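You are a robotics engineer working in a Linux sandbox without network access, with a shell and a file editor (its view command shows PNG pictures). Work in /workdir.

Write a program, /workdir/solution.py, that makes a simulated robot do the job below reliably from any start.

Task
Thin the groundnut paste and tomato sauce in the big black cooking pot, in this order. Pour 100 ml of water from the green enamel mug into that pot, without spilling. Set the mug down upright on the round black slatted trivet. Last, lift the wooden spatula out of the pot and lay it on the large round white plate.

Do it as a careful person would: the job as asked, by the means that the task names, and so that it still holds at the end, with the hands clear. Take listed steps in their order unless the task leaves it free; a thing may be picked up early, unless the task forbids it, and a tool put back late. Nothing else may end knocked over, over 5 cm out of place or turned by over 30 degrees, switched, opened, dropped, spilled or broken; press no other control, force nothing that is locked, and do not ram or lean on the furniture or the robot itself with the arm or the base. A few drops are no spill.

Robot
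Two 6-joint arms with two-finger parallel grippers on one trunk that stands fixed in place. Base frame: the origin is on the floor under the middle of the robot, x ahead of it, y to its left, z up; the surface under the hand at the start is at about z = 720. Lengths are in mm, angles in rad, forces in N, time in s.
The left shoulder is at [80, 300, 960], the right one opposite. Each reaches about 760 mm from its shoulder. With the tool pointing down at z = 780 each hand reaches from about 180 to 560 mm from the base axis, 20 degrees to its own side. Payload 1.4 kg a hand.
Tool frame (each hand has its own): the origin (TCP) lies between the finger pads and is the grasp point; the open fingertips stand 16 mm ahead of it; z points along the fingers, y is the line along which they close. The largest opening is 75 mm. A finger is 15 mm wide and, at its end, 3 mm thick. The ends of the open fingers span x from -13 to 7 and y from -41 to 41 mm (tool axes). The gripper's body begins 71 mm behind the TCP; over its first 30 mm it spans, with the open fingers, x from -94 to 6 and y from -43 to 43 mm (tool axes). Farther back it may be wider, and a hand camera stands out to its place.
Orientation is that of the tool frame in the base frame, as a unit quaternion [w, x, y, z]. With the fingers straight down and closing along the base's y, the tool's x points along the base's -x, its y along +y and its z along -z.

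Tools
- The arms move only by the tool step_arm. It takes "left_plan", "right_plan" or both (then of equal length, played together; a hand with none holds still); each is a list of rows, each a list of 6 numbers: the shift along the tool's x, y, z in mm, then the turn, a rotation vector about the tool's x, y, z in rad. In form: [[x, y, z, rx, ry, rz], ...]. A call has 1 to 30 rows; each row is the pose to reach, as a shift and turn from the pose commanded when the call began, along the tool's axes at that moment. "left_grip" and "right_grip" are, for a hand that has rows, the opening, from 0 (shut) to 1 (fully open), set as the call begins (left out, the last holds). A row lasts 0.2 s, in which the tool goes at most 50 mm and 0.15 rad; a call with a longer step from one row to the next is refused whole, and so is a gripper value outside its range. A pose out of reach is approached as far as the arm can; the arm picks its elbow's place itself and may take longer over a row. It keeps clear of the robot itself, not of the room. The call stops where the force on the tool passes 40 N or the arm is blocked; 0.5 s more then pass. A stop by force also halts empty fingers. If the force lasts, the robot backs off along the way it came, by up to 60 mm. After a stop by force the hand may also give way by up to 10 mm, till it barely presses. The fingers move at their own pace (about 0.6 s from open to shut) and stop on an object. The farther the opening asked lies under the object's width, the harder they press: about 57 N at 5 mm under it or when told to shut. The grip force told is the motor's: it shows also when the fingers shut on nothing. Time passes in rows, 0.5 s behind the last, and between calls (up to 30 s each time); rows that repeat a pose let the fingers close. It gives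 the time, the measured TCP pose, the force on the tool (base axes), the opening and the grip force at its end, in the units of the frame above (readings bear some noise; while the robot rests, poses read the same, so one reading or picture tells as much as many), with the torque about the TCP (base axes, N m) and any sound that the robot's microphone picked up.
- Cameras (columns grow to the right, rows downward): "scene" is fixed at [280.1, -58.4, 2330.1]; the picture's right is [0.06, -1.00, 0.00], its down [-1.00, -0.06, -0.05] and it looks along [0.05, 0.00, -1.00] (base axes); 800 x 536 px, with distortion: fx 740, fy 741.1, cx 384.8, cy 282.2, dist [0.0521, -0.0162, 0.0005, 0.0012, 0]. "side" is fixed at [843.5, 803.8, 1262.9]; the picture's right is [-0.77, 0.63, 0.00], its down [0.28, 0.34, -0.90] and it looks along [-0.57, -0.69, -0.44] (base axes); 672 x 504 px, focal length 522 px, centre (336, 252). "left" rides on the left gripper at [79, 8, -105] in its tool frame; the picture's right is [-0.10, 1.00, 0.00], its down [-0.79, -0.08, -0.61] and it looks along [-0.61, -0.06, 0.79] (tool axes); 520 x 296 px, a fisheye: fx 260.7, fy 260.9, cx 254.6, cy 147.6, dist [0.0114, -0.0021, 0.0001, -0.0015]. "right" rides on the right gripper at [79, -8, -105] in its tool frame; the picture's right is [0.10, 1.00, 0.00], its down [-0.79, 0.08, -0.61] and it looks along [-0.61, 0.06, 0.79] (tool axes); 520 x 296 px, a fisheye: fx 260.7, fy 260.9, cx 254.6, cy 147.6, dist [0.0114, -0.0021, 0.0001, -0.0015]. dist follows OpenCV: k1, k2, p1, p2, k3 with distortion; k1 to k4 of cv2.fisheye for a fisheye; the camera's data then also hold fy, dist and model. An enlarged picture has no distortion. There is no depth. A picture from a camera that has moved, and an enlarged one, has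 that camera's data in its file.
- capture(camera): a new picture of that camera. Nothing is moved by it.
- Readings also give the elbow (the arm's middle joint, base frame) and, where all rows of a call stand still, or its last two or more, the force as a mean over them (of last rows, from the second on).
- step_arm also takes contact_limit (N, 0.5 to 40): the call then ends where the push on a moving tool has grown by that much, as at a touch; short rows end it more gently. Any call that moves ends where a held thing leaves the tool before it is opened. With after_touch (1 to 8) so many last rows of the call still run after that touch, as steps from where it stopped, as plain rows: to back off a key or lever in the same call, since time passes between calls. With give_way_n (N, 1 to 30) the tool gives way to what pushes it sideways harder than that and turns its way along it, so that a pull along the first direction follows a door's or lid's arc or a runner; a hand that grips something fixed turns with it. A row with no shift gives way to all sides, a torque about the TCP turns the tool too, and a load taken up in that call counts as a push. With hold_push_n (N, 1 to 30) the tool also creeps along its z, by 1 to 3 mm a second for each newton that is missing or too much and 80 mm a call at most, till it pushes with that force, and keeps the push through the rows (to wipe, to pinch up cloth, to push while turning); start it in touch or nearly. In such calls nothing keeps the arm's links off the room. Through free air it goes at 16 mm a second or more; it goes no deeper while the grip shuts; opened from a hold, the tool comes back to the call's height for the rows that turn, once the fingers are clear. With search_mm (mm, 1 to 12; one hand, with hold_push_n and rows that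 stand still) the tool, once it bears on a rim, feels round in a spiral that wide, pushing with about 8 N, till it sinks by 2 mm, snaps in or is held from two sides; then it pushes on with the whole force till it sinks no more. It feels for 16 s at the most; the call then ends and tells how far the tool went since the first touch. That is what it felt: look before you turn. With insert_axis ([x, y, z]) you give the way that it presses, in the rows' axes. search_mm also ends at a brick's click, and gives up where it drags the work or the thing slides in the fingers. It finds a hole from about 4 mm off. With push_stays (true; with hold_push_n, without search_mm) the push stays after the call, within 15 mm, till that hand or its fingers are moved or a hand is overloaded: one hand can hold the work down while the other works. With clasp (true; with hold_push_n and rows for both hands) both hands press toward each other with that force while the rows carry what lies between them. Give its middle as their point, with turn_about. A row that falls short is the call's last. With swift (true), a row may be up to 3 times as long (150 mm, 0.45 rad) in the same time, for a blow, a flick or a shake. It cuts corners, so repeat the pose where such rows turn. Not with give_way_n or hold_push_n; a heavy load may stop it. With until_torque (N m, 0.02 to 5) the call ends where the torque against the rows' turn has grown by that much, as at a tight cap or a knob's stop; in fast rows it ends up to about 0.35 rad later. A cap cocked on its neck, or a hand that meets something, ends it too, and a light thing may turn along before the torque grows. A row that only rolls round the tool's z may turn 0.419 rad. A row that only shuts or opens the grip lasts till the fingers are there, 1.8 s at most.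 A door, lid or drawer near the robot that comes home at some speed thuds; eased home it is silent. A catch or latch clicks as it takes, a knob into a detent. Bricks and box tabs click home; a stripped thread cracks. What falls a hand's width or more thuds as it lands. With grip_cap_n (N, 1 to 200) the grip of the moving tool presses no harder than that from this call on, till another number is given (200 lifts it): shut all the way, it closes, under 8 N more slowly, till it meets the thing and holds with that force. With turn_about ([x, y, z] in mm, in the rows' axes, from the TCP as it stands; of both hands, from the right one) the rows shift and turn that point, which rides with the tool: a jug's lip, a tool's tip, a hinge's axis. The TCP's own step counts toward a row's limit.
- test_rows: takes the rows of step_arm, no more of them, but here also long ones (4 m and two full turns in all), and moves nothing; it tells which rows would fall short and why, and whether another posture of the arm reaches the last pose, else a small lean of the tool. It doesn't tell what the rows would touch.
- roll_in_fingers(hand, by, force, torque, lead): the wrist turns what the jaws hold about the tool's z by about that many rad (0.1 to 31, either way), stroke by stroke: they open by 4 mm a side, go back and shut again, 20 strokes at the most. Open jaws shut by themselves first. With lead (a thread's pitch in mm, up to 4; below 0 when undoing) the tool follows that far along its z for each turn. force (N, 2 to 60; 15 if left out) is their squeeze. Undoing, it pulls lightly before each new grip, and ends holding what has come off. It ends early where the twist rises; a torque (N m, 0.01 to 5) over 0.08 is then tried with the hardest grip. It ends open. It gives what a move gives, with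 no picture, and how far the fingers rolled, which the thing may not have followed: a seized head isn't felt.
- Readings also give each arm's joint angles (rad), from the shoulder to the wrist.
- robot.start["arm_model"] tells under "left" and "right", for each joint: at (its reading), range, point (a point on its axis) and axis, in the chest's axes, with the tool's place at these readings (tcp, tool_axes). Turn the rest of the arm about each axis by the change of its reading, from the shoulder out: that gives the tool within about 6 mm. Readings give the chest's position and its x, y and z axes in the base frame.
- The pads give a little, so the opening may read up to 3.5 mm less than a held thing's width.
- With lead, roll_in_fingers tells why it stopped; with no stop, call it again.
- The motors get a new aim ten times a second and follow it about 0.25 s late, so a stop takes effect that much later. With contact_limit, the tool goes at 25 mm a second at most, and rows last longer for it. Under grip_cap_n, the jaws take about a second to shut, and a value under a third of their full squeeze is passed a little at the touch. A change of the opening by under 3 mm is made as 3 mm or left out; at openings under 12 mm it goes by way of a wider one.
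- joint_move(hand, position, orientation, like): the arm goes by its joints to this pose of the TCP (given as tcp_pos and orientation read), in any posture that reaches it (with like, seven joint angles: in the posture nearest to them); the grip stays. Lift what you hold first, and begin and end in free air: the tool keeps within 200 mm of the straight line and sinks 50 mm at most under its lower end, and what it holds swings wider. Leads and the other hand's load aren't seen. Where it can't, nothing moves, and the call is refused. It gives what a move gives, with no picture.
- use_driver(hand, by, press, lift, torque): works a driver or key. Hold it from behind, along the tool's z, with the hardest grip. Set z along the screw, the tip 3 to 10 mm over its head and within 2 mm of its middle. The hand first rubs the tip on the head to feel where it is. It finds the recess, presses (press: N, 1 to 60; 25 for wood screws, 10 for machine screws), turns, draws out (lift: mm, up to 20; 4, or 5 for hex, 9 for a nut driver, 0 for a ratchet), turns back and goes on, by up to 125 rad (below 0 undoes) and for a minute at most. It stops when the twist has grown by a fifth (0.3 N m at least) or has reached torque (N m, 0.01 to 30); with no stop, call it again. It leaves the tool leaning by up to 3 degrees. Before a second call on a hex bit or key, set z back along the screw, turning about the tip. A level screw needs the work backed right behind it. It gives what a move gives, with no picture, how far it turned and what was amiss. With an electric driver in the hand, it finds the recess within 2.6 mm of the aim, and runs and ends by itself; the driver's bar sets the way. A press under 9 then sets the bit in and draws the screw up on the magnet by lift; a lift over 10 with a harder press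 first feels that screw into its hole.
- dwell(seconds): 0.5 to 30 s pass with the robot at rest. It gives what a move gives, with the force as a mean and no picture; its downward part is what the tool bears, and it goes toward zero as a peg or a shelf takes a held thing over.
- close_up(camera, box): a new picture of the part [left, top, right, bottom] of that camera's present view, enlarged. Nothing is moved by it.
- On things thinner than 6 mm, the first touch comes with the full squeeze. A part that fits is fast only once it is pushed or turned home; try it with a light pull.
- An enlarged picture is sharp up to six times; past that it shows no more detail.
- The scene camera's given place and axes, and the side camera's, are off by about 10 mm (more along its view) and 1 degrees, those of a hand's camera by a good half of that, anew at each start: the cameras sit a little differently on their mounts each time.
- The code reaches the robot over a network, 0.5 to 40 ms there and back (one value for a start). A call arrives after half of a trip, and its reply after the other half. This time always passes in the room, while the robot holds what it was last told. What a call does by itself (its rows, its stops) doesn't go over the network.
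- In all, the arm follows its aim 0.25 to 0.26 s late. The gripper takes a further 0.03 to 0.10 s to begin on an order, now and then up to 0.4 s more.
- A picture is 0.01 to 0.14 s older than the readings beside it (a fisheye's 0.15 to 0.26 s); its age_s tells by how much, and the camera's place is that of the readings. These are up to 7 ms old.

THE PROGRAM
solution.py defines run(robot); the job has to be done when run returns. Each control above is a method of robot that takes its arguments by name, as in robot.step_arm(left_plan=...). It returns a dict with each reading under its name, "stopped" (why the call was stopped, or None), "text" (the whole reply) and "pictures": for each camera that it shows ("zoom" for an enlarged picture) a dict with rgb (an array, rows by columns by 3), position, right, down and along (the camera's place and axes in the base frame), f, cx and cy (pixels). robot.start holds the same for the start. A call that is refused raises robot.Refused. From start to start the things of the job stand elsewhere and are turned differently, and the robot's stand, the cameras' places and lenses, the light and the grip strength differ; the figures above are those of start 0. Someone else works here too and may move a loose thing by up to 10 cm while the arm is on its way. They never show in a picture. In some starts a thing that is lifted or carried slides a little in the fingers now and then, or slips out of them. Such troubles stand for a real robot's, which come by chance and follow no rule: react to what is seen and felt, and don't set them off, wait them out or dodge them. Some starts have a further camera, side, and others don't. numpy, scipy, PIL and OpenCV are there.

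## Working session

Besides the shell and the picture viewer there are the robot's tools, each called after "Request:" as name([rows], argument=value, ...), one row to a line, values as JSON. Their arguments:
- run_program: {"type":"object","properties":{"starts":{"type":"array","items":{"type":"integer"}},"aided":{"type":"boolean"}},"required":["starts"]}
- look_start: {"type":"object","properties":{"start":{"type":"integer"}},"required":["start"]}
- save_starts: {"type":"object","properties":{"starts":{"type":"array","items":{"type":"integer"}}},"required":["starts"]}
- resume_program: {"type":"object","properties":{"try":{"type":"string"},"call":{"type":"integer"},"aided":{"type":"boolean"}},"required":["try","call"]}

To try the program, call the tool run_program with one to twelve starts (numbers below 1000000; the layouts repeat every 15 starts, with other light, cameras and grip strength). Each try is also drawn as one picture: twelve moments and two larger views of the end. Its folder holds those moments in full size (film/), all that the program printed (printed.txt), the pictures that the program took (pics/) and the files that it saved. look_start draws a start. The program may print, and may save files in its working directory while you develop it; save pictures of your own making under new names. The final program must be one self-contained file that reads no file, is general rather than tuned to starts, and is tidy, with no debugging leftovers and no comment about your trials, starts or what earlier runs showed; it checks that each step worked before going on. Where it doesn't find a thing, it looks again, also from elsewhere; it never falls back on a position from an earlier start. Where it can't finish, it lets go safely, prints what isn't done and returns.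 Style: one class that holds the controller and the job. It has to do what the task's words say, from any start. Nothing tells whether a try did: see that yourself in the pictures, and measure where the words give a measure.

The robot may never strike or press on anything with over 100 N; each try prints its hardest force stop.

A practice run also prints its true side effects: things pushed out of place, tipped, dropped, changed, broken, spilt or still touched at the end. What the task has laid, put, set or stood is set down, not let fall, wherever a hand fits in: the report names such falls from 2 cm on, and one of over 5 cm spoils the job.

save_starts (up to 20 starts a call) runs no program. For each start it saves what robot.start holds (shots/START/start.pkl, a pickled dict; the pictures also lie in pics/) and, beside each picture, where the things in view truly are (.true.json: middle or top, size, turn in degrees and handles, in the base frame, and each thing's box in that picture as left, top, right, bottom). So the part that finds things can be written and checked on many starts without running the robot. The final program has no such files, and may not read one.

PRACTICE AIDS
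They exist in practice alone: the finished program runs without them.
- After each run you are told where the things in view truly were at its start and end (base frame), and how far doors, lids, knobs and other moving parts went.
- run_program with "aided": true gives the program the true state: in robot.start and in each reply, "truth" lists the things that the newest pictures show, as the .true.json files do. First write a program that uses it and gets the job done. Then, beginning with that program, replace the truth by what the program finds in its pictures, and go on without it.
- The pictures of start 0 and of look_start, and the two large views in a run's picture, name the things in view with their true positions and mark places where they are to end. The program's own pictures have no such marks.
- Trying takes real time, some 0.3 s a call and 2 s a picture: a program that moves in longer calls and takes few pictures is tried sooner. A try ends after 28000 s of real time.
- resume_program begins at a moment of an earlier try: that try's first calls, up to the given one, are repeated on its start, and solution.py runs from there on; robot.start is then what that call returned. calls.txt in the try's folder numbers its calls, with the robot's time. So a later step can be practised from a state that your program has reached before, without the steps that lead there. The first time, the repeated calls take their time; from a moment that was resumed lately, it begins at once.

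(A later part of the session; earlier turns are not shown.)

```bash
cd /workdir && ls runs | tail -5; ls runs/* -d | tail -1 | xargs ls; cat solution.py | sed -n 1,420p
```

```text
025_start303
025_start304
025_start305
025_start306
025_start307
calls.txt
film
film.png
pics
printed.txt
solution.py
"""Pour 100 ml of water from the mug into the pot, stand the mug on the trivet, lay the spatula on the plate.

The scene camera gives rough places.  The hand cameras, calibrated on their own fingertips, give exact ones:
known outlines (rims, the spatula) are fitted to the edges in their pictures.  The right hand pinches the mug's
wall and pours, while the left hand's camera measures the mug's tilt; the left hand then moves the spatula.
Lengths are in mm, volumes in ml, forces in N, and angles in degrees wherever they are written out.
"""
import contextlib
import itertools

import cv2
import numpy as np
from scipy.ndimage import gaussian_filter1d
from scipy.optimize import brentq
from scipy.spatial.transform import Rotation

X, Y, Z = np.eye(3)
inv, norm = np.linalg.inv, np.linalg.norm

POUR_ML, LEEWAY_ML = 100.0, 8.0  # what is to be poured, and how far from that it may be
TABLE_Z = 720.0
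MUG_RIM, MUG_BEAD, MUG_BORE, MUG_HEIGHT = 43.2, 1.45, 38.9, 78.5
MUG_FLOOR, STAIN_DEPTH = 76.0, 26.5  # below the rim: the inner floor, and a stained ring that is not the water's edge
LIP_HEAD, LIP_DEPTH = 7.8, 7.3  # the water stops running when it stands this high over a point this far down the wall
DEEP_PINCH = 4.6  # the opening under which only the fingertips are left on the mug's wall
MOST_TILT = 83.0  # as far as the wrist tips the mug
POT_BORE, POT_HEIGHT = 141.0, 118.5
PLATE_RADIUS, PLATE_HEIGHT = 135.5, 24.0
TRIVET_RADIUS, TRIVET_HEIGHT = 91.0, 18.0
# Half the spatula's width along its length, from the handle's end to the blade's edge.
SPATULA = np.array([[-165, 12.6], [-60, 11.8], [20, 11.2], [39, 12.2], [51, 15.5], [64, 22.3], [78, 28.3],
                    [98, 31.7], [124, 33.2], [145, 33.2]])
# The outline of one open finger as its camera sees it (tool frame), from the inner edge round the tip.
FINGER = np.array([[-38.3, 37.5, -28], [-6.5, 37.5, 16], [3.9, 37.5, 16], [3.9, 40.6, 16], [3, 46.1, -9.9],
                   [3, 53.8, -28]])


# ---------------------------------------------------------------- geometry

def unit(v):
    return v / norm(v, axis=-1, keepdims=True)


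def shift(x=0.0, y=0.0, z=0.0):
    pose = np.eye(4)
    pose[:3, 3] = x, y, z
    return pose


def twist(move):
    """The pose made of a shift and a rotation vector."""
    pose = shift(*move[:3])
    pose[:3, :3] = Rotation.from_rotvec(move[3:]).as_matrix()
    return pose


def untwist(pose):
    return np.r_[pose[:3, 3], Rotation.from_matrix(pose[:3, :3]).as_rotvec()]


def turn(axis, degrees):
    return twist(np.r_[0, 0, 0, unit(np.asarray(axis, float)) * np.radians(degrees)])


def apply(pose, points):
    return points @ pose[:3, :3].T + pose[:3, 3]


def spin(degrees):
    """The level unit vector (or vectors) at this heading."""
    angle = np.radians(degrees)
    return np.stack([np.cos(angle), np.sin(angle), np.zeros_like(angle)], -1)


def heading(v):
    return np.degrees(np.arctan2(v[1], v[0]))


def wrap(degrees):
    return (degrees + 180) % 360 - 180


def angle_between(a, b):
    return np.degrees(np.arccos(np.clip(unit(a) @ unit(b), -1, 1)))


def fingers_down(yaw, pitch):
    """The tool's orientation with its fingers pitched forward from straight down, heading along yaw."""
    return turn(Z, yaw) @ turn(Y, 180 - pitch)


def facing(pose, yaw):
    """The pose of a round thing, turned about its own axis so that its x heads along yaw."""
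    side = unit(np.cross(pose[:3, 2], spin(yaw)))
    turned = pose.copy()
    turned[:3, 0], turned[:3, 1] = np.cross(side, pose[:3, 2]), side
    return turned

# ---------------------------------------------------------------- pictures

def camera_pose(picture):
    pose = shift(*picture['position'])
    pose[:3, :3] = Rotation.from_matrix(np.array([picture[k] for k in ('right', 'down', 'along')]).T).as_matrix()
    return pose


def project(view, points):
    """The pixels of points of the base frame."""
    local = (points - view['pose'][:3, 3]) @ view['pose'][:3, :3]
    depth = local[..., 2:]
    if view.get('model') == 'fisheye':
        radius = norm(local[..., :2], axis=-1, keepdims=True) + 1e-9
        angle = np.arctan2(radius, depth)
        flat = local[..., :2] / radius * angle * np.polyval([*view['dist'][::-1], 1], angle ** 2)
    else:
        flat = local[..., :2] / np.maximum(depth, 1e-3)
        if view.get('model') == 'radial':
            k1, k2, p1, p2, k3 = view['dist']
            square = np.minimum((flat ** 2).sum(-1, keepdims=True), 1)
            flat = flat * (np.polyval([k3, k2, k1, 1], square) + 2 * (flat @ [p2, p1])[..., None]) + square * [p2, p1]
    return flat * [view['f'], view.get('fy', view['f'])] + [view['cx'], view['cy']]


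def sample(image, pixels):
    """The image's values at a grid of pixels; not a number outside it."""
    return cv2.remap(image, pixels.astype(np.float32), None, cv2.INTER_LINEAR, borderValue=(np.nan,) * 4)


def ring(radius, bead, inner, outer):
    """The outline of a round rim.

    inner and outer weigh its two edges, each on the far and on the near side; above zero if the rim is darker.
    """
    out = spin(np.arange(0, 360, 3))

    def outline(eye):
        sight = unit(eye - radius * out)
        side = unit(np.cross(np.cross(Z, out), sight)) * np.sign(eye[2])
        near = (sight * out).sum(1, keepdims=True) > 0.35
        edges = [(radius * out + sign * bead * side, np.where(near, weights[1], weights[0]) * sign * side)
                 for sign, weights in ((-1, inner), (1, outer)) if weights]
        return tuple(np.concatenate(part) for part in zip(*edges))
    return outline


def polyline(corners, spacing):
    """Evenly spaced points on a line through the corners, with the line's direction at each."""
    run = np.r_[0, np.cumsum(norm(np.diff(corners, axis=0), axis=1))]
    at = np.arange(spacing / 2, run[-1], spacing)
    points = np.stack([np.interp(at, run, axis) for axis in corners.T], -1)
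    return points, unit(np.diff(corners, axis=0))[np.searchsorted(run, at) - 1]


def spatula_outline(eye):
    """Points on the spatula's edge, and the way in which the picture brightens at each, as seen from eye."""
    half = np.c_[SPATULA, np.zeros(len(SPATULA))]
    points, along = polyline(np.r_[half[::-1], half * [1, -1, 1]], 3.0)
    return points, unit(np.cross(along, points - eye)) * np.sign(eye[2])


def finger_outline(eye):
    """The same for the two open fingers."""
    parts = []
    for side in (1, -1):
        points, along = polyline(FINGER * [1, side, 1], 1.5)
        parts.append((points, side * unit(np.cross(along, points - eye))))
    return tuple(np.concatenate(part) for part in zip(*parts))


# Each outline, with the channel of the picture in which it shows best and the contrast of a clear edge there.
OUTLINES = {
    'mug': (ring(MUG_RIM, MUG_BEAD, (1, 0.1), (0.15, 1)), 'enamel', 0.04),
    'pot': (ring(POT_BORE + 0.7, 0.7, (-1, -1), None), 'blue', 0.06),
    'plate': (ring(PLATE_RADIUS, 0, None, (-1, -1)), 'blue', 0.06),
    'trivet': (ring(TRIVET_RADIUS, 0, None, (1, 0.5)), 'warmth', 0.12),
    'spatula': (spatula_outline, 'wood', 0.04),
    'flat spatula': (spatula_outline, 'tan', 0.04),
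    'fingers': (finger_outline, 'red', 0.04),
}


def search(view, thing, poses, reach, step, scales=(1,), level=True):
    """Slide a thing's outline over the picture from each of the poses; give each one's score and end, best first.

    It slides in its own plane if level, or else across the line of sight, and is also tried nearer and farther.
    """
    outline, image, contrast = OUTLINES[thing]
    found = []
    for pose in poses:
        plane = pose.copy()
        if not level:
            plane[:3, 2] = unit(view['pose'][:3, 3] - pose[:3, 3])
            plane = facing(plane, heading(plane[:, 2]) + 90)
        eye, local = inv(plane)[:3] @ view['pose'][:, 3], inv(plane) @ pose
        points, across = outline(inv(pose)[:3] @ view['pose'][:, 3])
        before_lens = apply(local, points)[:, 2] / eye[2] < 0.5
        points, across = points[before_lens], across[before_lens]
        flat, nudged = (eye + (p - eye) * eye[2] / (eye[2] - p[:, 2:])
                        for p in (apply(local, points), apply(local, points + 0.01 * across)))
        ways = (unit(nudged - flat) * norm(across, axis=1)[:, None] / norm(across, axis=1).sum())[:, :2]
        size = np.ceil(abs(flat[:, :2]).max(0) * max(scales) / step).astype(int) + 2
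        slide = int(reach / step)
        grid = np.stack(np.meshgrid(*(np.arange(-n - slide, n + slide + 1) * step for n in size), [0]), -1)[:, :, 0]
        shades = cv2.GaussianBlur(sample(view[image], project(view, apply(plane, grid))), (5, 5), 0.9)
        slope = np.nan_to_num(np.stack(np.gradient(shades)[::-1], -1) / (abs(shades[..., None]) + 15))
        slope /= norm(slope, axis=-1, keepdims=True) + contrast
        best = -np.inf, pose
        for scale in scales:
            kernel = np.zeros((2 * size[1] + 1, 2 * size[0] + 1, 2), np.float32)
            columns, rows = (np.round(flat[:, :2] * scale / step).astype(int) + size).T
            np.add.at(kernel, (rows, columns), ways)
            _, score, _, spot = cv2.minMaxLoc(cv2.matchTemplate(slope, kernel, cv2.TM_CCORR))
            if score > best[0]:
                centre = np.r_[(np.array(spot) - slide) * step, 0]
                best = score, plane @ shift(*(eye + (centre - eye) / scale)) @ local
        found.append(best)
    return sorted(found, key=lambda match: -match[0])


def nearest_edges(image, pixels, normals, band):
    """How far along its normal each pixel lies from an edge that brightens that way, and that edge's contrast."""
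    offsets = np.arange(-band - 1, band + 1.1, 0.5)
    profiles = sample(image, pixels[:, None] + offsets[:, None] * normals[:, None])
    rise = np.nan_to_num(np.gradient(profiles, axis=1) / (abs(profiles).mean(1, keepdims=True) + 15))
    peaks = rise[:, 1:-1] * (rise[:, 1:-1] >= rise[:, :-2]) * (rise[:, 1:-1] > rise[:, 2:])
    rows, index = np.arange(len(rise)), (peaks * np.exp(-0.5 * (offsets[1:-1] / band) ** 2)).argmax(1)
    before, top, after = (rise[rows, index + k] for k in range(3))
    finer = np.clip((before - after) / np.minimum(before - 2 * top + after, -1e-9), -2, 2) / 4
    return offsets[index + 1] + finer, peaks[rows, index]


def fit(view, thing, pose, bands, spread):
    """Move an outline onto the nearest edges; give the share of it that then lies on one, and its pose.

    bands are the ever narrower reaches (mm) of the search; spread says how far the pose may go, in mm along
    its axes and in degrees about them.
    """
    first, (outline, image, contrast) = pose, OUTLINES[thing]
    spread = np.array(spread) * np.repeat([1, np.pi / 180], 3)
    smooth = cv2.GaussianBlur(view[image], (5, 5), 0.7)
    for band in np.repeat(bands, 2):
        points, across = outline(inv(pose)[:3] @ view['pose'][:, 3])
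        pixels = project(view, apply(pose, points))
        normals = (project(view, apply(pose, points + 0.01 * unit(across))) - pixels) * 100
        band, normals = max(2.0, band * np.median(norm(normals, axis=1))), unit(normals)
        gaps, rise = nearest_edges(smooth, pixels, normals, band)
        clarity = np.minimum(rise / contrast, 1)
        effect = np.stack([((project(view, apply(pose @ twist(nudge), points)) - pixels) * normals).sum(1)
                           for nudge in np.diag(spread) * 1e-4], -1) * 1e4
        strain, tolerance, move = untwist(inv(first) @ pose) / spread, max(0.4, band / 5), np.zeros(6)
        for _ in range(10):
            weight = norm(across, axis=1) * clarity / (tolerance ** 2 + (gaps - effect @ move) ** 2)
            move = np.linalg.solve((effect.T * weight) @ effect + np.eye(6), (effect.T * weight) @ gaps - strain)
        pose = pose @ twist(move * spread)
    on_edge = (clarity > 0.2) & (abs(gaps - effect @ move) < 2.5 * tolerance)
    shown = np.isfinite(sample(smooth, pixels[:, None] + [[-band], [band]] * normals[:, None])).all(1)
    weights = norm(across, axis=1)
    return weights @ on_edge / max(weights @ shown, 0.4 * weights.sum()), pose


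def best_fit(view, thing, poses, bands, spread):
    return max((fit(view, thing, pose, bands, spread) for pose in poses), key=lambda fitted: fitted[0])


def make_view(picture, pose):
    """A picture with its camera's pose and the channels that outlines are sought in."""
    rgb = picture['rgb'].astype(np.float32)
    red, green, blue = np.moveaxis(rgb, -1, 0)
    mug = cv2.dilate((cv2.blur(greenness(rgb), (3, 3)) > 0.08).astype(np.uint8), np.ones((3, 3), np.uint8))
    channels = {'red': red, 'blue': blue, 'wood': 0.2 * red + 1.3 * green - blue,
                'tan': np.maximum(red + 0.5 * green - 1.3 * blue, 0) + 10,
                'enamel': rgb.mean(-1) + 4 * np.maximum(green - np.maximum(red, blue) - 2, 0),
                'warmth': np.where(mug, np.float32(np.nan), np.maximum(2 * red - 1.6 * blue, 0) + 10)}
    return dict(picture, rgb=rgb, pose=pose, **channels)


def leaning(pose, degrees):
    """The pose, and the pose tipped to each of eight sides."""
    return [pose] + [pose @ turn(spin(way), degrees) for way in range(0, 360, 45)]


def greenness(rgb):
    return (rgb[..., 1] - np.maximum(rgb[..., 0], rgb[..., 2])) / (rgb[..., 1] + 20)


def handle_heading(view, mug):
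    """Which way the mug's handle points, from a picture taken high above it."""
    ways = np.arange(360)
    grid = np.arange(56, 72, 2)[:, None, None] * spin(ways) - 22 * Z
    green = np.nan_to_num(greenness(sample(view['rgb'], project(view, mug[:3, 3] + grid)))) > 0.06
    share = gaussian_filter1d(green.mean(0), 3, mode='wrap')
    return share.max(), wrap(ways[(share - gaussian_filter1d(share, 20, mode='wrap')).argmax()])


def fit_held_mug(view, poses):
    """Of these poses, fit the rim from those whose wall best covers the green in the picture; give the best fit."""
    green = cv2.morphologyEx((greenness(view['rgb']) > 0.05).astype(np.uint8), cv2.MORPH_OPEN, np.ones((15, 15)))
    rim = 41 * spin(np.arange(0, 360, 15))

    def overlap(pose):
        pixels = project(view, apply(pose, np.r_[rim, rim - MUG_HEIGHT * Z])).astype(np.int32)
        wall = cv2.fillConvexPoly(np.zeros_like(green), cv2.convexHull(pixels), 1)
        wall = cv2.fillConvexPoly(wall, cv2.convexHull(pixels[:len(rim)]), 0)
        return np.count_nonzero(wall & green) / max(np.count_nonzero(wall | green), 1)

    fits = [fit(view, 'mug', pose, (3, 2, 1, 0.6), (4, 4, 4, 4, 4, 0.1)) for pose in sorted(poses, key=overlap)[-30:]]
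    return max(fits, key=lambda fitted: fitted[0] + 2 * overlap(fitted[1]))


def clutter_round(view, place, radii, headings):
    """How much of the table is taken between two radii round a place, at each of these headings."""
    ways = np.arange(0, 360, 2)
    grid = np.linspace(*radii, 11)[:, None, None] * spin(ways) + place[:3, 3]
    colour = np.log(sample(view['rgb'], project(view, grid)) + 10)
    colour -= 0.7 * colour.mean(-1, keepdims=True)  # a shadow is to count less than another hue
    odd = np.nan_to_num(norm(colour - np.nanmedian(colour, axis=(0, 1)), axis=-1)) > 0.17
    clutter = gaussian_filter1d((odd & (grid[..., 0] > 300)).mean(0), 5, mode='wrap')
    return np.interp(headings, ways, clutter, period=360)


def water_depth(view, mug):
    """How far below the rim the water meets the far wall, which is bluer under it; with the step's clearness."""
    mug = facing(mug, heading(mug[:3, 3] - view['pose'][:3, 3]))
    eye = inv(mug)[:3] @ view['pose'][:, 3]
    depths = np.arange(10, MUG_FLOOR, 0.2)
    wall = MUG_BORE * spin(np.arange(-55, 55.1, 0.5)) - depths[:, None, None] * Z
    passage = eye + (wall - eye) * eye[2] / (eye[2] - wall[..., 2:])
    colour = np.log(sample(view['rgb'], project(view, apply(mug, wall))) + 5)
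    colour[norm(passage, axis=-1) > MUG_BORE - 1] = np.nan
    seen = np.isfinite(colour[..., 0]).sum(1) > 60
    depths, colour = depths[seen], colour[seen]
    change = np.diff(colour @ [-1, 0.3, 0.7], axis=0)
    tint = np.r_[0, np.cumsum(np.nanmean(np.clip(change, -0.05, 0.05), axis=1))]
    rise = gaussian_filter1d(tint, 2.5, order=1)
    lag = np.arange(len(tint))
    step = tint[np.minimum(lag + 5, lag[-1])] - tint[np.maximum(lag - 5, 0)]
    step[abs(depths - STAIN_DEPTH) < 5.5] *= 0.3
    near = abs(lag - step.argmax()) <= 5
    return step.max(), depths[(rise * near).argmax()]

# ---------------------------------------------------------------- the arms

SHOULDER = {'left': np.array([60.0, 300.0, 960.0]), 'right': np.array([60.0, -300.0, 960.0])}
BEAM = np.array([[-65.0, -430.0, 840.0], [170.0, 430.0, 900.0]])
# Balls (x, y, z, radius) that stand for the hand and for the things that it carries, each in its own frame.
HAND_BALLS = np.array([[-15, 45, -55, 25], [-15, -45, -55, 25], [-44, 0, -85, 50], [-44, 0, -150, 42],
                       [-100, 0, -165, 45], [35, 0, -112, 15], [92, 0, -112, 24]], float)
MUG_BALLS = np.array([[*(28 * spin(way))[:2], z, 17] for way in range(0, 360, 45) for z in (-14, -65)]
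                     + [[60, 0, -25, 16], [55, 0, -50, 16]])
SPATULA_BALLS = np.array([[x, 0, 0, 12] for x in range(-155, 70, 25)] + [[x, y, 0, 10] for x in (95, 125, 158)
                                                                        for y in (-24, 24)], float)


def placed(pose, balls):
    """Balls as they lie when their frame has this pose, or each of these poses."""
    centres = balls[:, :3] @ np.swapaxes(pose[..., :3, :3], -1, -2) + pose[..., None, :3, 3]
    return np.concatenate([centres, np.broadcast_to(balls[:, 3:], centres.shape[:-1] + (1,))], -1)


def reach_margin(hand, poses):
    """How far the tool's poses lie inside the arm's reach, in mm, with a joint's 0.01 rad counted as 2 mm."""
    x, z = poses[..., :3, 0], poses[..., :3, 2]
    wrist = poses[..., :3, 3] - 166.2 * z - 44.3 * x - SHOULDER[hand]
    ahead = unit(wrist * [1, 1, 0])
    side = np.cross(Z, ahead)
    pitch = np.arctan2((z * ahead).sum(-1), z[..., 2]) % (2 * np.pi)
    link = np.sin(pitch)[..., None] * ahead + np.cos(pitch)[..., None] * Z
    hinge = np.cross(side, link)
    roll = np.arctan2((np.cross(hinge, x) * z).sum(-1), (hinge * x).sum(-1))
    lean = np.arcsin(np.clip((z * side).sum(-1), -1, 1))
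    out, up = ((wrist - 74 * link) * ahead).sum(-1) - 20, (wrist - 74 * link)[..., 2]
    upper, lower, span = 264.0, 252.2, np.hypot(out, up)
    elbow = np.arccos(np.clip((span ** 2 - upper ** 2 - lower ** 2) / (2 * upper * lower), -1, 1))
    bend = pitch - np.arctan2(out, up) + np.arctan2(lower * np.sin(elbow), upper + lower * np.cos(elbow)) - elbow - 0.24
    joints = np.min([1.536 - abs(bend), 1.536 - abs(lean), 2.059 - abs(roll), 2.75 - elbow], 0)
    return np.minimum(2 * (upper + lower - span), 200 * joints)


def about_shoulder(hand, degrees):
    return shift(*SHOULDER[hand]) @ turn(Z, degrees) @ shift(*-SHOULDER[hand])


def bearing(hand, pose):
    """The heading of a pose's origin as seen from the hand's shoulder."""
    return heading(pose[:3, 3] - SHOULDER[hand])


def sweep(hand, start, end, fractions):
    """Poses on the way from start to end, swinging round the shoulder."""
    first, last = bearing(hand, start), bearing(hand, end)
    start, end = about_shoulder(hand, -first) @ start, about_shoulder(hand, -last) @ end
    fractions = np.asarray(fractions)[:, None]
    swing = Rotation.from_rotvec(np.radians(first + fractions * (last - first)) * Z).as_matrix()
    twisted = start[:3, :3] @ Rotation.from_rotvec(fractions * untwist(inv(start) @ end)[3:]).as_matrix()
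    arm = start[:3, 3] + fractions * (end - start)[:3, 3] - SHOULDER[hand]
    poses = np.tile(np.eye(4), (len(fractions), 1, 1))
    poses[:, :3, :3], poses[:, :3, 3] = swing @ twisted, (swing @ arm[..., None])[..., 0] + SHOULDER[hand]
    return poses


def trace(hand, route, step, ease=False):
    """Poses along a route, step mm (or a quarter as many degrees) apart; closer at its ends if eased."""
    legs = list(zip(route, route[1:]))
    moves = [untwist(inv(start) @ end) for start, end in legs]
    marks = np.cumsum([0] + [max(norm(move[:3]), 4 * np.degrees(norm(move[3:])), 1e-3) for move in moves])
    count = int(np.ceil(marks[-1] / step)) + 2 * ease
    speed = np.minimum(np.minimum(np.arange(count, 0, -1), np.arange(1, count + 1)), 3 if ease else 1)
    at = np.interp(np.cumsum(speed) / speed.sum() * marks[-1], marks, np.arange(len(marks)))
    leg = np.minimum(at.astype(int), len(legs) - 1)
    return np.concatenate([sweep(hand, *legs[k], at[leg == k] - k) for k in np.unique(leg)])


def offset_by(pose, offset):
    """The pose shifted, and turned about its own origin, along the base's axes."""
    moved = pose.copy()
    moved[..., :3, :3] = Rotation.from_rotvec(offset[..., 3:]).as_matrix() @ pose[..., :3, :3]
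    moved[..., :3, 3] += offset[..., :3]
    return moved
```

Request:
run_program(starts=[308,309,310,311])

```text
start 308: the program ran to its end; ended at 167 s after 116 calls; force stops 0; side effects: none; picture: runs/026_start308/film.png
truly, at the start (base frame, mm): enamel mug middle [575.0, -176.0, 760.0], turned 174.0 degrees; black cooking pot middle [489.0, 110.0, 780.0], turned 180.0 degrees; trivet top [408.0, -400.0, 738.0], turned 45.0 degrees; wooden spatula middle [429.0, 37.0, 816.0], turned 64.0 degrees; dinner plate middle [419.0, 410.0, 732.0], turned 180.0 degrees; trivet middle [408.0, -400.0, 729.0], turned 45.0 degrees; milk jug middle [624.0, 235.0, 770.0], turned -80.0 degrees; groundnut bowl middle [634.0, 400.0, 754.0], turned 180.0 degrees; back left ring knob middle [667.0, -315.0, 767.0], turned to 0.0 degrees (shut 0.0, open 160.0); groundnut paste middle [542.0, 70.0, 743.0]; front left ring knob middle [667.0, -205.0, 767.0], turned to 0.0 degrees (shut 0.0, open 160.0); back right ring knob middle [667.0, -450.0, 767.0], turned to 0.0 degrees (shut 0.0, open 160.0); plastic jug middle [720.0, -373.0, 937.0], turned -4.0 degrees; kitchen scale tare button middle [598.0, 540.0, 739.0], slid to -0.0 (shut 0.0, open 2.0); salt dish middle [744.0, 230.0, 743.0], turned 180.0 degrees; front right ring knob middle [667.0, -560.0, 767.0], turned to 0.0 degrees (shut 0.0, open 160.0)
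truly, at the end (base frame, mm): enamel mug middle [397.0, -389.0, 778.0], turned 134.0 degrees; black cooking pot middle [489.0, 110.0, 780.0], turned 180.0 degrees; trivet top [408.0, -400.0, 738.0], turned 45.0 degrees; wooden spatula middle [422.0, 408.0, 748.0], turned 54.0 degrees; dinner plate middle [419.0, 410.0, 732.0], turned -180.0 degrees; trivet middle [408.0, -400.0, 729.0], turned 45.0 degrees
truly, parts that move: back left ring knob turns from 0 (shut) to 160 (open) degrees: 0 at the start, 0 to 0 on the way, 0 at the end; front left ring knob turns from 0 (shut) to 160 (open) degrees: 0 at the start, 0 to 0 on the way, 0 at the end; back right ring knob turns from 0 (shut) to 160 (open) degrees: 0 at the start, 0 to 0 on the way, 0 at the end; kitchen scale tare button slides from 0 (shut) to 2 (open) mm: -0 at the start, -0 to -0 on the way, -0 at the end; front right ring knob turns from 0 (shut) to 160 (open) degrees: 0 at the start, 0 to 0 on the way, 0 at the end; right table drawer slides from 0 (shut) to 320 (open) mm: -0 at the start, -0 to -0 on the way, -0 at the end
About 104 ml of water went into the pot.
The job is done.

start 309: the program ran to its end; ended at 172 s after 119 calls; force stops 0; side effects: none; picture: runs/026_start309/film.png
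truly, at the start (base frame, mm): enamel mug middle [455.0, -144.0, 760.0], turned 180.0 degrees; black cooking pot middle [480.0, 136.0, 780.0], turned 180.0 degrees; trivet top [516.0, -340.0, 738.0], turned -142.0 degrees; wooden spatula middle [420.0, 63.0, 816.0], turned 64.0 degrees; dinner plate middle [380.0, 538.0, 732.0], turned -4.0 degrees; trivet middle [516.0, -340.0, 729.0], turned -142.0 degrees; milk jug middle [615.0, 260.0, 770.0], turned -80.0 degrees; back left ring knob middle [617.0, -265.0, 767.0], turned to 0.0 degrees (shut 0.0, open 160.0); back right ring knob middle [617.0, -400.0, 767.0], turned to 0.0 degrees (shut 0.0, open 160.0); groundnut paste middle [533.0, 96.0, 743.0]; plastic jug middle [670.0, -323.0, 937.0], turned -4.0 degrees; front left ring knob middle [617.0, -155.0, 767.0], turned to 0.0 degrees (shut 0.0, open 160.0); groundnut bowl middle [625.0, 426.0, 754.0], turned 180.0 degrees; front right ring knob middle [617.0, -510.0, 767.0], turned to 0.0 degrees (shut 0.0, open 160.0); kitchen scale tare button middle [589.0, 566.0, 739.0], slid to -0.0 (shut 0.0, open 2.0); salt dish middle [735.0, 256.0, 743.0], turned 180.0 degrees
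truly, at the end (base frame, mm): enamel mug middle [495.0, -330.0, 778.0], turned 142.0 degrees; black cooking pot middle [480.0, 136.0, 780.0], turned 180.0 degrees; trivet top [516.0, -340.0, 738.0], turned -142.0 degrees; wooden spatula middle [385.0, 543.0, 748.0], turned 62.0 degrees; dinner plate middle [380.0, 538.0, 732.0], turned -4.0 degrees
truly, parts that move: back left ring knob turns from 0 (shut) to 160 (open) degrees: 0 at the start, 0 to 0 on the way, 0 at the end; back right ring knob turns from 0 (shut) to 160 (open) degrees: 0 at the start, 0 to 0 on the way, 0 at the end; front left ring knob turns from 0 (shut) to 160 (open) degrees: 0 at the start, 0 to 0 on the way, 0 at the end; front right ring knob turns from 0 (shut) to 160 (open) degrees: 0 at the start, 0 to 0 on the way, 0 at the end; kitchen scale tare button slides from 0 (shut) to 2 (open) mm: -0 at the start, -0 to -0 on the way, -0 at the end
About 99 ml of water went into the pot.
The job is done.

start 310: the program ran to its end; ended at 167 s after 114 calls; force stops 0; side effects: none; picture: runs/026_start310/film.png
truly, at the start (base frame, mm): enamel mug middle [357.0, -239.0, 760.0], turned 114.0 degrees; black cooking pot middle [480.0, 114.0, 780.0], turned 180.0 degrees; trivet top [395.0, -436.0, 738.0], turned 77.0 degrees; wooden spatula middle [420.0, 41.0, 816.0], turned 64.0 degrees; dinner plate middle [378.0, 451.0, 732.0], turned 95.0 degrees; trivet middle [395.0, -436.0, 729.0], turned 77.0 degrees; milk jug middle [615.0, 239.0, 770.0], turned -80.0 degrees; front left ring knob middle [617.0, -255.0, 767.0], turned to 0.0 degrees (shut 0.0, open 160.0); back left ring knob middle [617.0, -365.0, 767.0], turned to 0.0 degrees (shut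 0.0, open 160.0); groundnut bowl middle [625.0, 404.0, 754.0], turned 180.0 degrees; groundnut paste middle [533.0, 74.0, 743.0]; plastic jug middle [670.0, -423.0, 937.0], turned -4.0 degrees; back right ring knob middle [617.0, -500.0, 767.0], turned to 0.0 degrees (shut 0.0, open 160.0); kitchen scale tare button middle [589.0, 544.0, 739.0], slid to -0.0 (shut 0.0, open 2.0); large burner cap middle [758.0, -299.0, 830.0], turned -180.0 degrees; salt dish middle [735.0, 234.0, 743.0], turned 180.0 degrees
truly, at the end (base frame, mm): enamel mug middle [406.0, -431.0, 778.0], turned 38.0 degrees; black cooking pot middle [480.0, 114.0, 780.0], turned 180.0 degrees; trivet top [395.0, -436.0, 738.0], turned 77.0 degrees; wooden spatula middle [382.0, 452.0, 748.0], turned 63.0 degrees; dinner plate middle [378.0, 451.0, 732.0], turned 95.0 degrees; trivet middle [395.0, -436.0, 729.0], turned 77.0 degrees
truly, parts that move: front left ring knob turns from 0 (shut) to 160 (open) degrees: 0 at the start, 0 to 0 on the way, 0 at the end; back left ring knob turns from 0 (shut) to 160 (open) degrees: 0 at the start, 0 to 0 on the way, 0 at the end; back right ring knob turns from 0 (shut) to 160 (open) degrees: 0 at the start, 0 to 0 on the way, 0 at the end; kitchen scale tare button slides from 0 (shut) to 2 (open) mm: -0 at the start, -0 to -0 on the way, -0 at the end; front right ring knob turns from 0 (shut) to 160 (open) degrees: 0 at the start, 0 to 0 on the way, 0 at the end; right table drawer slides from 0 (shut) to 320 (open) mm: -0 at the start, -0 to -0 on the way, -0 at the end
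About 98 ml of water went into the pot.
The job is done.

start 311: the program ran to its end; ended at 160 s after 108 calls; force stops 0; side effects: none; picture: runs/026_start311/film.png
truly, at the start (base frame, mm): enamel mug middle [472.0, -85.0, 760.0], turned 169.0 degrees; black cooking pot middle [480.0, 204.0, 780.0], turned 180.0 degrees; trivet top [409.0, -335.0, 738.0], turned -30.0 degrees; wooden spatula middle [420.0, 131.0, 816.0], turned 64.0 degrees; dinner plate middle [410.0, 504.0, 732.0], turned 180.0 degrees; trivet middle [409.0, -335.0, 729.0], turned -30.0 degrees; groundnut paste middle [533.0, 164.0, 743.0]; milk jug middle [615.0, 329.0, 770.0], turned -80.0 degrees; back left ring knob middle [617.0, -265.0, 767.0], turned to 0.0 degrees (shut 0.0, open 160.0); back right ring knob middle [617.0, -400.0, 767.0], turned to 0.0 degrees (shut 0.0, open 160.0); plastic jug middle [670.0, -323.0, 937.0], turned -4.0 degrees; front left ring knob middle [617.0, -155.0, 767.0], turned to 0.0 degrees (shut 0.0, open 160.0); groundnut bowl middle [625.0, 494.0, 754.0], turned 180.0 degrees; front right ring knob middle [617.0, -510.0, 767.0], turned to 0.0 degrees (shut 0.0, open 160.0); salt dish middle [735.0, 324.0, 743.0], turned 180.0 degrees; large burner cap middle [758.0, -199.0, 830.0], turned -180.0 degrees
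truly, at the end (base frame, mm): enamel mug middle [408.0, -319.0, 778.0], turned 142.0 degrees; black cooking pot middle [480.0, 204.0, 780.0], turned 180.0 degrees; trivet top [409.0, -335.0, 738.0], turned -30.0 degrees; wooden spatula middle [416.0, 510.0, 748.0], turned 65.0 degrees; dinner plate middle [410.0, 504.0, 732.0], turned -180.0 degrees; trivet middle [409.0, -335.0, 729.0], turned -30.0 degrees
truly, parts that move: back left ring knob turns from 0 (shut) to 160 (open) degrees: 0 at the start, 0 to 0 on the way, 0 at the end; back right ring knob turns from 0 (shut) to 160 (open) degrees: 0 at the start, 0 to 0 on the way, 0 at the end; front left ring knob turns from 0 (shut) to 160 (open) degrees: 0 at the start, 0 to 0 on the way, 0 at the end; front right ring knob turns from 0 (shut) to 160 (open) degrees: 0 at the start, 0 to 0 on the way, 0 at the end; kitchen scale tare button slides from 0 (shut) to 2 (open) mm: -0 at the start, -0 to -0 on the way, -0 at the end
About 95 ml of water went into the pot.
The job is done.
```

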